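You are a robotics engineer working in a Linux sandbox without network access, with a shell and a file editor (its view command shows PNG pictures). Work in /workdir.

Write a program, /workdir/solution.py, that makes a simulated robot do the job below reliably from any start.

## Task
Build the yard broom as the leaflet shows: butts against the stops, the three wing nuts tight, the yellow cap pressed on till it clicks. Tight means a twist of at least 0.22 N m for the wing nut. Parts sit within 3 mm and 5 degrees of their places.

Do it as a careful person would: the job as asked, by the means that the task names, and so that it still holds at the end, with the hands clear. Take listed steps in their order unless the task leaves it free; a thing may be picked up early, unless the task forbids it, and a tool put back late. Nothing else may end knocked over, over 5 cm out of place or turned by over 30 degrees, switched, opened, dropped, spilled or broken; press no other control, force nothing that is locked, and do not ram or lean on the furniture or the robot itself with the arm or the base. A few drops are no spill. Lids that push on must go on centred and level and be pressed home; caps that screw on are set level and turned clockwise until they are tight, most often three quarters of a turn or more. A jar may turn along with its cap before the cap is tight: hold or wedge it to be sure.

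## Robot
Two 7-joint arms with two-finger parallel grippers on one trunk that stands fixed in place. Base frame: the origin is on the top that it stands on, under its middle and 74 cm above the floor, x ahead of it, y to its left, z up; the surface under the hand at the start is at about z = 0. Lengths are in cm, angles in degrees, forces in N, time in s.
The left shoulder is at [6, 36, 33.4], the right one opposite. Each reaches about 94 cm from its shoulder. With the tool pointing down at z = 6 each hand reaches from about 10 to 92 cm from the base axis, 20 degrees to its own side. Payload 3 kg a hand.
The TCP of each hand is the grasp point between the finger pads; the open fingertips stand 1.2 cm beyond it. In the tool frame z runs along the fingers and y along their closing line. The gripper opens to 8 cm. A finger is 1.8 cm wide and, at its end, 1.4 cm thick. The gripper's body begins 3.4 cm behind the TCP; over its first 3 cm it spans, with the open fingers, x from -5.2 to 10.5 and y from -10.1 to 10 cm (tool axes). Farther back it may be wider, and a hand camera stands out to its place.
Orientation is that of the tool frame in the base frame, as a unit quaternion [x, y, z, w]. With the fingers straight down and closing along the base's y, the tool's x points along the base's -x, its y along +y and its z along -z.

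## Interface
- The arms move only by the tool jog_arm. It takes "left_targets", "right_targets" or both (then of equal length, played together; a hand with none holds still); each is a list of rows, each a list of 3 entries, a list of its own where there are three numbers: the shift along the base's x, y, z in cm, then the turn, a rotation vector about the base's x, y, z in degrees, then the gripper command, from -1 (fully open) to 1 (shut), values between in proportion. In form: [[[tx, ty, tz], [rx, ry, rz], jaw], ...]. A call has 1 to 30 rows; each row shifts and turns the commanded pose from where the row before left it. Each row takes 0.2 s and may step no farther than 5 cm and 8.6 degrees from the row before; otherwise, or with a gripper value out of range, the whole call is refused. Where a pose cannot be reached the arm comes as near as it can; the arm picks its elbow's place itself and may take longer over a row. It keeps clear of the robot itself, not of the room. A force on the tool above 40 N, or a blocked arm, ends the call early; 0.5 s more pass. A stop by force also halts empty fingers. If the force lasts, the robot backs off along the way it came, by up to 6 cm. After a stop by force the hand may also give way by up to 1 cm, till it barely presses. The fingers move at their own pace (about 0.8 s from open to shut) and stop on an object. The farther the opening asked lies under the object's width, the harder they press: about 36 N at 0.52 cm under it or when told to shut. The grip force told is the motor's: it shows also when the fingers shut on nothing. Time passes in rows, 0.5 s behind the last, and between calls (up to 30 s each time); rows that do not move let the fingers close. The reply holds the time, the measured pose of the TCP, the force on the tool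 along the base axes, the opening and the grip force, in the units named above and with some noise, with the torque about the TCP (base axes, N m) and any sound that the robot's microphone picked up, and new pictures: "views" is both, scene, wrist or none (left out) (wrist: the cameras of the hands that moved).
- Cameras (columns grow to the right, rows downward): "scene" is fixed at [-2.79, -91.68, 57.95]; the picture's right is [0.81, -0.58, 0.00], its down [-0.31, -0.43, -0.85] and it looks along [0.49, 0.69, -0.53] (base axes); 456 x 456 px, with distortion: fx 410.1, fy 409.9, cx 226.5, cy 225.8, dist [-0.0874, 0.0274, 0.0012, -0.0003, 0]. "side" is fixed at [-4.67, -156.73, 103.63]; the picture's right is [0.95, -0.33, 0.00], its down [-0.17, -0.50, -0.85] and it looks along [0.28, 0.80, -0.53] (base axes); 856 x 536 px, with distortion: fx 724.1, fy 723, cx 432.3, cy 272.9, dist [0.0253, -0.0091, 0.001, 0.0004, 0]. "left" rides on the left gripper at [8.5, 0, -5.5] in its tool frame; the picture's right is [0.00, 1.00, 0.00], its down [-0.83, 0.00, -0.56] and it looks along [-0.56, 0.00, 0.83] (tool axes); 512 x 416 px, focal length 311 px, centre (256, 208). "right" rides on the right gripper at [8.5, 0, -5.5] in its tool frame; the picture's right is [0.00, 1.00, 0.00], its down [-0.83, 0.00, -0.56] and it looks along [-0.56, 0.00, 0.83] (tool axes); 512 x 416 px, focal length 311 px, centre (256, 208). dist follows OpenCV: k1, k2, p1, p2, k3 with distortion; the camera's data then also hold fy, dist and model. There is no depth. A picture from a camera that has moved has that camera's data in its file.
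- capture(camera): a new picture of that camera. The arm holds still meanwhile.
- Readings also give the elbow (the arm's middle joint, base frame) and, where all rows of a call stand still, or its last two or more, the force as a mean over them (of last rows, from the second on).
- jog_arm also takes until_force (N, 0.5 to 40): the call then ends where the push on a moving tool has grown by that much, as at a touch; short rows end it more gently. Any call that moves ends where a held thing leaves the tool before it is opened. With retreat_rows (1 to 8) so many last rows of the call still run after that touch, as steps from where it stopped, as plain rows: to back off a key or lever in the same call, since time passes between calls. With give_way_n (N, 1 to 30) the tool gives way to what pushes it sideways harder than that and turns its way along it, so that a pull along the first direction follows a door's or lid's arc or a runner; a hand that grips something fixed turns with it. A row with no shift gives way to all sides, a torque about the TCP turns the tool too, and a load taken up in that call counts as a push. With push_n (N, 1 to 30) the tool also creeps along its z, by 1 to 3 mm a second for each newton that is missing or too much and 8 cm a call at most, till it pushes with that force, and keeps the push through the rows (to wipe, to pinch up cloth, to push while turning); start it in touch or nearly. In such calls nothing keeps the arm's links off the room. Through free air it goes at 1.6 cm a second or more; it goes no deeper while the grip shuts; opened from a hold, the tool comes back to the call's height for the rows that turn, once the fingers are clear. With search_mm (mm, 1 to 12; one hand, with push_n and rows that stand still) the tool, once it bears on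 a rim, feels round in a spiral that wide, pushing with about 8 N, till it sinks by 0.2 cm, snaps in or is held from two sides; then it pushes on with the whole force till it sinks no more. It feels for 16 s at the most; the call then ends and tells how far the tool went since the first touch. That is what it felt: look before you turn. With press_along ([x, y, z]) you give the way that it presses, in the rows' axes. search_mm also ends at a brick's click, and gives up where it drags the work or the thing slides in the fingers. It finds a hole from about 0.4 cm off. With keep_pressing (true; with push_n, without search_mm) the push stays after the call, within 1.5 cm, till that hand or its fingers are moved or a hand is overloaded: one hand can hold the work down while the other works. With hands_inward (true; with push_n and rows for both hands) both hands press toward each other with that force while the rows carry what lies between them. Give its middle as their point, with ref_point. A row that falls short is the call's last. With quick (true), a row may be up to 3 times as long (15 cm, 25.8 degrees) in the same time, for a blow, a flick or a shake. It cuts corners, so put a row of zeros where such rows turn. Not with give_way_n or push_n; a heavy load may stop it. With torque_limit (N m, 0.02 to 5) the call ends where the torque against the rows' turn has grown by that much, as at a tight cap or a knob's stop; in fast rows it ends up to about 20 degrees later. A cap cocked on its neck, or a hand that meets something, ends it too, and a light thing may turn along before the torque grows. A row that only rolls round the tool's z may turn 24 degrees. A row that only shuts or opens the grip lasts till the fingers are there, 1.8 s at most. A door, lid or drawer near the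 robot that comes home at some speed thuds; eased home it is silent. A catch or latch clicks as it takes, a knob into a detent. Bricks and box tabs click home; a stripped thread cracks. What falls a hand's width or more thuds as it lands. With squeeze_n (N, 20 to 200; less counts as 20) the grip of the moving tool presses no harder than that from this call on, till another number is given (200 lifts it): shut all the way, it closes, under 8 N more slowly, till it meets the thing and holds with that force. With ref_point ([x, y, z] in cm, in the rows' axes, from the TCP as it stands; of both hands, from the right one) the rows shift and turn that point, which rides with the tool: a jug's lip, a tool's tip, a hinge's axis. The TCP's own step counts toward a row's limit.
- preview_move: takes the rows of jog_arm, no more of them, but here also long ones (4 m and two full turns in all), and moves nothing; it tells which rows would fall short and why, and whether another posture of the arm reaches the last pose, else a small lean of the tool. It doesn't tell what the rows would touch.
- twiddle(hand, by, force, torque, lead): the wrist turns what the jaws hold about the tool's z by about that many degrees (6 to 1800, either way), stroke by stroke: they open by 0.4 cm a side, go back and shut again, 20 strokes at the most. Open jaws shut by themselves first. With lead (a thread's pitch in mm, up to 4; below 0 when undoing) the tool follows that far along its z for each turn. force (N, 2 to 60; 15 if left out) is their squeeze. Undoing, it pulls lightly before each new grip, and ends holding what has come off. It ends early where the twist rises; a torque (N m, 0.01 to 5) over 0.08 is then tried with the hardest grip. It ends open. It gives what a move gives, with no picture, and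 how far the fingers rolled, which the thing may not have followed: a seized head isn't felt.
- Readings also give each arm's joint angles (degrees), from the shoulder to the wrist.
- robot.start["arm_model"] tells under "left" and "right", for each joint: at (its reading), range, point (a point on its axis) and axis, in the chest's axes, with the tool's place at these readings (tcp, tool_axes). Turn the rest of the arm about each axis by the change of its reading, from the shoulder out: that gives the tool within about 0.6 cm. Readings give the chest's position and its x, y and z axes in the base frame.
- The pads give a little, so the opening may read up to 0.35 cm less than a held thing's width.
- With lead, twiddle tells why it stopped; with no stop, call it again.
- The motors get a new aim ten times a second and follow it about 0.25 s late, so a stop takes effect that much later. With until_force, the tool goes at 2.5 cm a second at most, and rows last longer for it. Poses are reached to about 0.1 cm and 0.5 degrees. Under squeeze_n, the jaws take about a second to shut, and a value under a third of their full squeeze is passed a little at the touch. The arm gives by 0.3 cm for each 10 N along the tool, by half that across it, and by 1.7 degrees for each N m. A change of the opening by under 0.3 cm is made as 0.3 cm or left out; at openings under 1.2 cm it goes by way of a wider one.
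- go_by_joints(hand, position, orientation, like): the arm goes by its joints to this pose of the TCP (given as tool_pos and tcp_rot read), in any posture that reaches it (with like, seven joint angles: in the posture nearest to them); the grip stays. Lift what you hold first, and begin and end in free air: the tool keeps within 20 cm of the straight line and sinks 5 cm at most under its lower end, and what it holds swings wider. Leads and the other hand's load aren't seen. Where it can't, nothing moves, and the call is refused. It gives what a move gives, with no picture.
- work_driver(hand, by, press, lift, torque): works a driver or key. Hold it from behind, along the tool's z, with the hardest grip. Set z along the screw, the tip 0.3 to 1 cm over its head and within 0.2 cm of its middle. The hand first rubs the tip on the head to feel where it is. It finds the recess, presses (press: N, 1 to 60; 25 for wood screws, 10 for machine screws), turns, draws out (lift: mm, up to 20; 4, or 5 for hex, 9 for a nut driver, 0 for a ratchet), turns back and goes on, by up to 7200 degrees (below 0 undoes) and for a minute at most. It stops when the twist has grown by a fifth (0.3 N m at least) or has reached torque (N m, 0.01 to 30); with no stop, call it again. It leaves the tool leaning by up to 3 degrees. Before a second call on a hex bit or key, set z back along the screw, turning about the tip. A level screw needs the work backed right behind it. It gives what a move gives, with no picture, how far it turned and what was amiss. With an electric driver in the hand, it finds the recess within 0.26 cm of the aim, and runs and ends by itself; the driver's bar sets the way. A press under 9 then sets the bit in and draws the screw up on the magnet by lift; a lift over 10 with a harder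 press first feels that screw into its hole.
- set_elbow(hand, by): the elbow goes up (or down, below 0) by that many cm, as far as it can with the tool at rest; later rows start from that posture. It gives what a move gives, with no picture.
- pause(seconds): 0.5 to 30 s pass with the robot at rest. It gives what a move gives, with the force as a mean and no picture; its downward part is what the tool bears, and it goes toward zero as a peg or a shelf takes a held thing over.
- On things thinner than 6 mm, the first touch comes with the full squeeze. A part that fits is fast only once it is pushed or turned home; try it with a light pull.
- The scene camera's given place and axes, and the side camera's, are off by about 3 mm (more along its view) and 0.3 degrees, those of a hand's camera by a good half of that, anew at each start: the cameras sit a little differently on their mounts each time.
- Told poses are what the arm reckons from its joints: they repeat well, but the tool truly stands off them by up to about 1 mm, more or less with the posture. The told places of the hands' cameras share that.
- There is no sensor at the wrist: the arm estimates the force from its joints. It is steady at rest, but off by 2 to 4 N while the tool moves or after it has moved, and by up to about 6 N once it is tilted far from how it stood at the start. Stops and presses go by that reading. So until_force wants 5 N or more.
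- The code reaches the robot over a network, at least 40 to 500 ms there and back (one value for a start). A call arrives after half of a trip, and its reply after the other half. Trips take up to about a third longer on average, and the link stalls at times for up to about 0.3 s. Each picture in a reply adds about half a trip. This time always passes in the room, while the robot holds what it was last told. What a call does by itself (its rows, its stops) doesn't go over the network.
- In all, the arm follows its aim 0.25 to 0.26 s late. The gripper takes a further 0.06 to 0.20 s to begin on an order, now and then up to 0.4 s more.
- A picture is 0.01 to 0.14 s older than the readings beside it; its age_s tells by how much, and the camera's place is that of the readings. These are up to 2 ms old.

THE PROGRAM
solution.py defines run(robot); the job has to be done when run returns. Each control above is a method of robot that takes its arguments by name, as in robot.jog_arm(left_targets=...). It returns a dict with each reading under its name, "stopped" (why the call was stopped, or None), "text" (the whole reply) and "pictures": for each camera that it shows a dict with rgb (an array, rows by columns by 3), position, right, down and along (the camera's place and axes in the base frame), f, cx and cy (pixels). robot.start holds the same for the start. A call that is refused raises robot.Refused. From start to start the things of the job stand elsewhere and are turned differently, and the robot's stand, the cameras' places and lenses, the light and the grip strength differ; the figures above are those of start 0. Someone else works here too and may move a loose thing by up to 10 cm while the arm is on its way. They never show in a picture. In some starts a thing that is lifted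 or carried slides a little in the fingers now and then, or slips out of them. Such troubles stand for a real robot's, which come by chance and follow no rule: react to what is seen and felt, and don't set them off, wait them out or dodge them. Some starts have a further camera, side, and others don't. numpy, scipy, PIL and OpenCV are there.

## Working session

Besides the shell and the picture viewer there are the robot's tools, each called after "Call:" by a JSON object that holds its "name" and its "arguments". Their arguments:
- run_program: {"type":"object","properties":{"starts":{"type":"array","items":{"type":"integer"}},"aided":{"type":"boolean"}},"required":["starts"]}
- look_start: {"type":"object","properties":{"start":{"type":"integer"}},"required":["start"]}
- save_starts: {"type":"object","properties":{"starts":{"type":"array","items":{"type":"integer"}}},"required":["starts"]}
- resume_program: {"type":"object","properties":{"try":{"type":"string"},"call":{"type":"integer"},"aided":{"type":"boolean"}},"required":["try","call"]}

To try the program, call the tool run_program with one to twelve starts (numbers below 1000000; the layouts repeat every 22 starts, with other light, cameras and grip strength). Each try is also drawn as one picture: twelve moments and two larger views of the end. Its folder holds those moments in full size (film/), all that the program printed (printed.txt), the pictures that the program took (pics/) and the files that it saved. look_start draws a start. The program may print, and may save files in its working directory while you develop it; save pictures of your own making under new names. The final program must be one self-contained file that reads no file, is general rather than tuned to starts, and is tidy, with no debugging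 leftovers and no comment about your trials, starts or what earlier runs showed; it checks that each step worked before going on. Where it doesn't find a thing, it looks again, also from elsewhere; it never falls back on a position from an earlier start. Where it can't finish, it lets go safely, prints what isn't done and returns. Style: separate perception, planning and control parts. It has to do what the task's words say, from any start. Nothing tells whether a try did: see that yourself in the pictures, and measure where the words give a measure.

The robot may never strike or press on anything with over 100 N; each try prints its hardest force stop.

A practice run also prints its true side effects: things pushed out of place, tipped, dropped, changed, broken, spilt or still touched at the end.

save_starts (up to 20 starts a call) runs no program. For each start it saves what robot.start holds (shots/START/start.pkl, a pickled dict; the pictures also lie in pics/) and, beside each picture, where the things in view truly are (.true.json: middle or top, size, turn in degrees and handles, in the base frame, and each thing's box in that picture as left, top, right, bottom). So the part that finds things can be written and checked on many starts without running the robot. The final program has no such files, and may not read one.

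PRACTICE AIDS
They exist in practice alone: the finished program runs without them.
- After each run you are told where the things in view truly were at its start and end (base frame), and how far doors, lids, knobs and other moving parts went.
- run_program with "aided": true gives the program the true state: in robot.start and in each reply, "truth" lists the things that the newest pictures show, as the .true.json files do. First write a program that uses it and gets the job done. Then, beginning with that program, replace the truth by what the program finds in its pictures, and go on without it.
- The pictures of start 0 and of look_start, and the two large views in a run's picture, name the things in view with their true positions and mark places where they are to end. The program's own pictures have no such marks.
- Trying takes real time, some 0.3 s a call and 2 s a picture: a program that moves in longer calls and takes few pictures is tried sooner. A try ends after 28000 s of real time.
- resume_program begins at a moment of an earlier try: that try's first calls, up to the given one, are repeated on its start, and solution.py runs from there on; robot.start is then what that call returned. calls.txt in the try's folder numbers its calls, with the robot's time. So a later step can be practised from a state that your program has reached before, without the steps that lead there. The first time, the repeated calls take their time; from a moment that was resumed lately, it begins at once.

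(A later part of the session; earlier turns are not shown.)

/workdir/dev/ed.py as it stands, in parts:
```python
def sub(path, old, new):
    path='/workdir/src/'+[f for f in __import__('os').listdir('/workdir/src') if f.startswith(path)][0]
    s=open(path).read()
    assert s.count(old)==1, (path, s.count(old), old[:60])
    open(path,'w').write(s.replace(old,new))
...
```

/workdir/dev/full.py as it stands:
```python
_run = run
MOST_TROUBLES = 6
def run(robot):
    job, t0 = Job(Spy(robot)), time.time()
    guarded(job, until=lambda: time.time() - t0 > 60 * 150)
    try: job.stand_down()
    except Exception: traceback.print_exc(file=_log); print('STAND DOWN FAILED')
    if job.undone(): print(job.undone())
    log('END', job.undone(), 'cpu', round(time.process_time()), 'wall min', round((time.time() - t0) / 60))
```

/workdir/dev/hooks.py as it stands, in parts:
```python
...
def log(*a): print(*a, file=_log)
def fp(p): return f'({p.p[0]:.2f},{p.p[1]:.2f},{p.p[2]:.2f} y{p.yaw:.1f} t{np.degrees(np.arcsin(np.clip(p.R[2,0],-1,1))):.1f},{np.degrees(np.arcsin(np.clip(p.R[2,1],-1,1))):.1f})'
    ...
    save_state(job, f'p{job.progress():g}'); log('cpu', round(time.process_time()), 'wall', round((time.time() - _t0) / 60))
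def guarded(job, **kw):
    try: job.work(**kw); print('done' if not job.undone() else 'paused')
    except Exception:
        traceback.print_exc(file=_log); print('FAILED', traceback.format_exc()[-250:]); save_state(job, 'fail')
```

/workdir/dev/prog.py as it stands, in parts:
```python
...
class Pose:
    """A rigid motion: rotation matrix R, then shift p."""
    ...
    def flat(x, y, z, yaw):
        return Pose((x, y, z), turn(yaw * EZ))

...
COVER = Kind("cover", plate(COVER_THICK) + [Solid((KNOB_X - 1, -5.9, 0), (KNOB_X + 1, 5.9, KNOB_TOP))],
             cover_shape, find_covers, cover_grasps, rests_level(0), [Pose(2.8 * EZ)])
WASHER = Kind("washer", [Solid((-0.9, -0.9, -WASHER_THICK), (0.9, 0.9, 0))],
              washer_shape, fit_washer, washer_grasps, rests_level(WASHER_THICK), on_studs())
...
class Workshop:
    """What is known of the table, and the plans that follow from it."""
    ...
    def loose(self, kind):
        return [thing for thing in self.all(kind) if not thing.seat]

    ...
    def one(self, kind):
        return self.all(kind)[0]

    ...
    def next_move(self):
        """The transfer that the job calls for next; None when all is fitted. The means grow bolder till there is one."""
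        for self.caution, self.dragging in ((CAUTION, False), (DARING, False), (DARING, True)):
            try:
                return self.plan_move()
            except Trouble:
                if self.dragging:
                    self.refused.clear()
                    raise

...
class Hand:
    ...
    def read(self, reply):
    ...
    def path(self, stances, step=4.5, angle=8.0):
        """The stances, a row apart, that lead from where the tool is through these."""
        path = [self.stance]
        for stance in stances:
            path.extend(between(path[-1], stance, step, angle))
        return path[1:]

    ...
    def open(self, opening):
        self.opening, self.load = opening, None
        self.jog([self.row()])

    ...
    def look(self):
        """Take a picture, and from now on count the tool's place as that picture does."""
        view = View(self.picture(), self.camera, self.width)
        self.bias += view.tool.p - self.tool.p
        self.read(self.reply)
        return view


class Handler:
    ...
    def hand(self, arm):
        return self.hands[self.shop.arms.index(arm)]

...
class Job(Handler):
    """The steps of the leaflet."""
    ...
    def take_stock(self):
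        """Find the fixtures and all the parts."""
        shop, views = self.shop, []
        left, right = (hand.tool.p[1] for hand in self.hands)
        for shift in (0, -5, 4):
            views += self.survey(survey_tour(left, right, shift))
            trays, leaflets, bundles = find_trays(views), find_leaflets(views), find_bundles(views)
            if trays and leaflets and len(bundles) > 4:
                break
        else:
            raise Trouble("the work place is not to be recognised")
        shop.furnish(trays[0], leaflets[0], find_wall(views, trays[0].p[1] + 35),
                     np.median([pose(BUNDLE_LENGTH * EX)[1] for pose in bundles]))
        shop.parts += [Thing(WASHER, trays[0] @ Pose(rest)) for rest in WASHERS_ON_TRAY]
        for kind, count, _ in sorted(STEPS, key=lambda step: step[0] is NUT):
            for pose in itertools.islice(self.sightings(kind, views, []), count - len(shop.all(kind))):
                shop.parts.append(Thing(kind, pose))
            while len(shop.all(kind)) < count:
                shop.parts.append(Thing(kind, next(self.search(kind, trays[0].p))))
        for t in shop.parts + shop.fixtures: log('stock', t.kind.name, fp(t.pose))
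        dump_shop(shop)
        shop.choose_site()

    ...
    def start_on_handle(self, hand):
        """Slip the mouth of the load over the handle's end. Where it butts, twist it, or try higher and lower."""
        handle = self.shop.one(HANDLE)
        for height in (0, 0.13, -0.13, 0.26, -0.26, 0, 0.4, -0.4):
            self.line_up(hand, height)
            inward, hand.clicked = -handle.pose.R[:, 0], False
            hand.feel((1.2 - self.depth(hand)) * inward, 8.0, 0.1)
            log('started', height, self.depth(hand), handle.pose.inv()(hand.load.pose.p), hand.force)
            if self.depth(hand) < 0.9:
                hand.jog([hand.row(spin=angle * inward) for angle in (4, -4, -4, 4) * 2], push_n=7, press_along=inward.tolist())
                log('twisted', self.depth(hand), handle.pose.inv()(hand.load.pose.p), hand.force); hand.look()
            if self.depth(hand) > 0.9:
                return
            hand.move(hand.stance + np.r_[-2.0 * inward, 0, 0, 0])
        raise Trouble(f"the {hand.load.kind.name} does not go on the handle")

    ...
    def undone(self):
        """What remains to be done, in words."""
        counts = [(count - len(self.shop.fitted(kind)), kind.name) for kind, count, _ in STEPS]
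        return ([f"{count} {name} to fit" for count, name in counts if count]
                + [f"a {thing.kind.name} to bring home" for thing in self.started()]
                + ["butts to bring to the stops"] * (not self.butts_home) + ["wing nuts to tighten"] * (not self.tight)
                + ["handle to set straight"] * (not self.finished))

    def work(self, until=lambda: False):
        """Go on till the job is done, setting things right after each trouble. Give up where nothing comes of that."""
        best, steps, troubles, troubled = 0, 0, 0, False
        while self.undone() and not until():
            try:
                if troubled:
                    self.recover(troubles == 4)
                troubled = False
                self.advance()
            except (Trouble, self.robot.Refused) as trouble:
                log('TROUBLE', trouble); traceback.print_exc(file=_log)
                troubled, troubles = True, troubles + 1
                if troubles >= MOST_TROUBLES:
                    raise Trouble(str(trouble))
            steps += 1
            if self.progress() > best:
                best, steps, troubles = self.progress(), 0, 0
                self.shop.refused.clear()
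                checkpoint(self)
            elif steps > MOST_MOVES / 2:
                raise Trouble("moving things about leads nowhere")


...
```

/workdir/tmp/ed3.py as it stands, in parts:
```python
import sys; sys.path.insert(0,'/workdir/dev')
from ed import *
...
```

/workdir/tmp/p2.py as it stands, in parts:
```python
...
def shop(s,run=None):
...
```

```bash
cd /workdir; cat src/p00_head.py
```

```text
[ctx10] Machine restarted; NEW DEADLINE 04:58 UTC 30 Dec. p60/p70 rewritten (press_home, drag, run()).
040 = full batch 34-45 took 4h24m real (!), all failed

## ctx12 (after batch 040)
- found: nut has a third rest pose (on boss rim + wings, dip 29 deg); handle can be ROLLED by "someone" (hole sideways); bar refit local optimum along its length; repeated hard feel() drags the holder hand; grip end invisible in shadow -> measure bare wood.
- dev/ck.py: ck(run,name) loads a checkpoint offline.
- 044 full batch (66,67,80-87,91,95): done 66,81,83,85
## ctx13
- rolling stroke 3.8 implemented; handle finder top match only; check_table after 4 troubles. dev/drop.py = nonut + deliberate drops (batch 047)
"""Build the yard broom of the leaflet with two arms and their hand cameras.

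Lengths are in cm, angles in degrees, forces in N. The file has five parts: the
shapes of the things, perception, planning, control, and the steps of the job.
"""
import contextlib
import copy
import functools
import itertools
from collections import namedtuple

import cv2
import numpy as np
from scipy import ndimage
from scipy.spatial.transform import Rotation

EX, EY, EZ = np.eye(3)


class Trouble(Exception):
    """A step did not work out; the message tells what was seen or felt."""


class NoWay(Trouble):
    """A hand cannot get to where it was sent, and has not set out."""


def unit(v):
    v = np.asarray(v, float)
    return v / np.maximum(np.linalg.norm(v, axis=-1, keepdims=True), 1e-12)


def wrap(angle, period=360.0):
    return (angle + period / 2) % period - period / 2


def heading(v):
    return float(np.degrees(np.arctan2(v[1], v[0])))


def level(yaw):
    """The level unit vector with this heading."""
    return np.array([np.cos(np.radians(yaw)), np.sin(np.radians(yaw)), 0.0])


def turn(vector):
    """Rotation matrix of a rotation vector in degrees."""
    return cv2.Rodrigues(np.radians(np.asarray(vector, float)))[0]


def turn_vector(matrix):
    return np.degrees(Rotation.from_matrix(matrix).as_rotvec())


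def swing(a, b):
    """Rotation matrix of the least turn that takes the unit vector a to b."""
    axis = np.cross(a, b)
    return turn(unit(axis) * np.degrees(np.arctan2(np.linalg.norm(axis), a @ b)))


class Pose:
    """A rigid motion: rotation matrix R, then shift p."""

    def __init__(self, p=(0, 0, 0), R=None):
        self.p = np.array(p, float)
        self.R = np.eye(3) if R is None else np.array(R, float)

    @staticmethod
    def flat(x, y, z, yaw):
        return Pose((x, y, z), turn(yaw * EZ))

    @property
    def yaw(self):
        return heading(self.R[:, 0])

    def __call__(self, points):
        return np.asarray(points, float) @ self.R.T + self.p

    def __matmul__(self, other):
        return Pose(self(other.p), self.R @ other.R)

    def inv(self):
        return Pose(-self.R.T @ self.p, self.R.T)

    def shifted(self, shift):
        return Pose(self.p + shift, self.R)

    def varied(self, change):
        """The pose after a shift change[:3] and a turn change[3:], both in its own axes."""
        return self @ Pose(change[:3], turn(change[3:6]))


def tool_pose(p, yaw=0.0, pitch=0.0, roll=0.0):
    """Fingers down, the camera looking along yaw; pitch > 0 points the fingers that way too."""
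    return Pose(p, turn(yaw * EZ) @ turn(-pitch * EY) @ turn(roll * EX) @ np.diag([-1.0, 1.0, -1.0]))
```

```bash
cd /workdir && cp -r src src_047 && sed -n 740,770p src/p40_plan.py && cat dev/ed.py && awk 'length>128 {print FILENAME": "FNR": "length}' src/p*.py | head -40
```

```text
        """Play the whole job through in thought; tell how much has to go by way of the table."""
        shop, cost = copy.copy(self), 0.0
        shop.parts, shop.site = [copy.copy(thing) for thing in self.parts], site
        if not all([shop.steadying(HANDLE), shop.steadying(COVER), *(shop.team()[1] in shop.turners(s) for s in NUT.seats[::6])]):
            raise Trouble("the nuts are out of reach")
        for _ in range(MOST_MOVES):
            way = shop.next_move()
            if way is None:
                return cost
            way.thing.seat = way.seat
            way.thing.pose = way.target if way.seat else way.thing.kind.rest(way.target)
            cost += 0 if way.seat else 8.0 if way.grasp.opening == 0 else 3.0 if way.thing.kind in (WASHER, BAR) else 0.6
            if cost > 45:
                break
            log('   ', way.thing.kind.name, way.arm.side, 'IN' if way.seat else way.thing.middle[:2])
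        raise Trouble("the plan leads nowhere")

    def choose_site(self):
        """The best of the first few likely sites at which the whole job can be done."""
        workable = []
        for cost, site in self.likely_sites(12):
            try:
                workable.append((cost + self.rehearse(site), site))
                log('site', fp(site), round(cost, 1), round(workable[-1][0], 1))
            except Trouble as trouble:
                log('site', fp(site), round(cost, 1), trouble)
                continue
            if len(workable) == 3:
                break
        if not workable:
            raise Trouble("there is no room to build the broom")
def sub(path, old, new):
    path='/workdir/src/'+[f for f in __import__('os').listdir('/workdir/src') if f.startswith(path)][0]
    s=open(path).read()
    assert s.count(old)==1, (path, s.count(old), old[:60])
    open(path,'w').write(s.replace(old,new))
def cut(path, a, b, new):
    path='/workdir/src/'+[f for f in __import__('os').listdir('/workdir/src') if f.startswith(path)][0]
    s=open(path).read()
    assert s.count(a)==1, (path, s.count(a), a)
    i=s.index(a); j=s.index(b,i+1) if b else len(s)
    open(path,'w').write(s[:i]+new+s[j:])
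src/p30_find.py: 177: 136
src/p30_find.py: 206: 129
src/p40_plan.py: 279: 129
src/p40_plan.py: 372: 129
src/p40_plan.py: 503: 136
src/p40_plan.py: 567: 134
src/p40_plan.py: 621: 129
src/p40_plan.py: 743: 130
src/p40_plan.py: 790: 134
src/p40_plan.py: 798: 131
src/p40_plan.py: 807: 131
src/p40_plan.py: 906: 129
src/p40_plan.py: 915: 129
src/p70_job.py: 228: 130
src/p70_job.py: 305: 129
src/p70_job.py: 325: 201
src/p70_job.py: 471: 228
src/p70_job.py: 488: 132
```

```bash
cd /workdir && cat > tmp/e1.py <<'EOF'
import sys; sys.path.insert(0,'/workdir/dev')
from ed import *
sub('p70','''    def work(self, until=lambda: False):''','''    def work(self):''')
sub('p70','''while self.undone() and not until():''','''while self.undone():''')
sub('p70','''                log('TROUBLE', trouble); traceback.print_exc(file=_log)
''','''                log('TROUBLE', trouble); traceback.print_exc(file=_log)
                print(f"Trouble: {trouble}.")
''')
sub('p70','''hand.force); hand.look()''','''hand.force)''')
sub('p70','''        for t in shop.parts + shop.fixtures: log('stock', t.kind.name, fp(t.pose))
''','''        log(*[f'stock {t.kind.name} {fp(t.pose)}\\n' for t in shop.parts + shop.fixtures])
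''')
sub('p40','''            except Trouble as trouble:
                log('site', fp(site), round(cost, 1), trouble)
                continue''','''            except Trouble:
                log('site', fp(site), round(cost, 1), sys.exc_info()[1])
                continue''')
EOF
python3 tmp/e1.py
cat > build.py <<'EOF'
import glob,sys,re
parts=sorted(glob.glob('/workdir/src/p*.py'))
code=''.join(open(p).read() for p in parts)
open('/workdir/dev/prog.py','w').write(code)
final=sys.argv[1:]==['final']
if final:
    code=''.join(l for l in code.splitlines(True) if not re.match(r'\s*(log|dump_shop|checkpoint)\(',l))
    open('/workdir/solution.py','w').write(code)
elif len(sys.argv)>1:
    open('/workdir/solution.py','w').write(code+open('/workdir/dev/hooks.py').read()+''.join(open(f'/workdir/dev/{a}').read() for a in sys.argv[1:] if a!='dbg'))
import dis,builtins
def names(c):
    yield from (i.argval for i in dis.get_instructions(c) if i.opname in('LOAD_GLOBAL',))
    for k in c.co_consts:
        if hasattr(k,'co_code'): yield from names(k)
g={}; exec(compile(code,'prog','exec'),g)
used=set(names(compile(code,'prog','exec')))
miss=used-set(g)-set(dir(builtins))-({'log','fp','traceback','_log','dump_shop','checkpoint','sys'} if not final else set())
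if miss: print('UNDEFINED',miss)
attrs=set(re.findall(r'(?:self|shop|hand|arm|view|top)\.([a-z_]+)\(',code)); defs=set(re.findall(r'def ([a-z_]+)\(',code))
if attrs-defs-{'pose','held','tool','site','eye','planned'}: print('ATTR?',attrs-defs-{'pose','held','tool','site','eye','planned'})
EOF
python3 - <<'EOF'
s=open('/workdir/dev/hooks.py').read()
s=s.replace('''def guarded(job, **kw):
    try: job.work(**kw); print('done' if not job.undone() else 'paused')
''','''class Pause(BaseException): pass
def guarded(job, until=lambda: False):
    advance = Job.advance
    def limited(self):
        if until(): raise Pause()
        return advance(self)
    Job.advance = limited
    try: job.work(); print('done')
    except Pause: print('paused')
''')
open('/workdir/dev/hooks.py','w').write(s)
EOF
cat > dev/slide.py <<'EOF'
# in a third of the starts, slide the broom once when the cover is on and once when it is tight
_way_back = Workshop.way_back
_forced = {}
def _forced_way_back(self, slack):
    stage = 'tight' if slack < 2 else 'cover'
    if _forced.get('on') and stage not in _forced and self.one(COVER).seat and len(self.loose(WASHER)) in (0, 3):
        _forced[stage] = True
        planned = self.planned
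        for shift in ((1.5, 1.5, 2), (-1.5, 1.5, -2), (1.5, -1.5, 2), (-1.5, -1.5, 2), (0, 1.5, 0), (0, -1.5, 0), (0, 0, 0)):
            self.planned = planned @ Pose.flat(shift[0], shift[1], 0, shift[2]) if stage == 'cover' else planned
            way = _way_back(self, 0.0)
            if way: break
        log('FORCED SLIDE', stage, fp(self.site), fp(self.planned), bool(way))
        if not way: self.planned = planned
        return way
    return _way_back(self, slack)
Workshop.way_back = _forced_way_back
_slide_back = Job.slide_back
def _logged_slide(self, way):
    _slide_back(self, way)
    log('SLID', fp(self.shop.site), fp(self.shop.planned))
Job.slide_back = _logged_slide
_run2 = run
def run(robot):
    _forced['on'] = int(abs(robot.start['left_tool_pos'][0]) * 100) % 3 == 0
    log('forced slides', _forced['on'])
    _run2(robot)
EOF
python3 build.py final && python3 -m pyflakes solution.py 2>&1 | head; python3 build.py full.py slide.py; grep -n "MOST_TROUBLES" src/*.py; grep -n "planned" src/*.py | cut -c1-160
```

```text
python3.13: No module named pyflakes
src/p40_plan.py:26:MOST_MOVES, MOST_TROUBLES = 60, 10
src/p70_job.py:511:                if troubles >= MOST_TROUBLES:
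src/p40_plan.py:525:        self.site = self.planned = None
src/p40_plan.py:587:        if (not cover.seat or np.linalg.norm(self.site(ends) - self.planned(ends), axis=1).max() < slack
src/p40_plan.py:588:                or self.in_the_way(moved(self.planned, balls(HEAD_ROOM.solids + FAN_ROOM.solids + LANE_ROOM.solids)), 0.0)):
src/p40_plan.py:590:        target = self.planned @ cover.seat
src/p40_plan.py:771:        self.site = self.planned = min(workable, key=lambda choice: choice[0])[1]
src/p70_job.py:252:        goal = hand.arm.stance(shop.planned @ held.inv())
src/p70_job.py:256:            shop.planned = shop.site
```

```bash
cd /workdir && sed -i '/^MOST_TROUBLES/d' dev/full.py && python3 build.py full.py slide.py && tail -5 solution.py
```

```text
_run2 = run
def run(robot):
    _forced['on'] = int(abs(robot.start['left_tool_pos'][0]) * 100) % 3 == 0
    log('forced slides', _forced['on'])
    _run2(robot)
```

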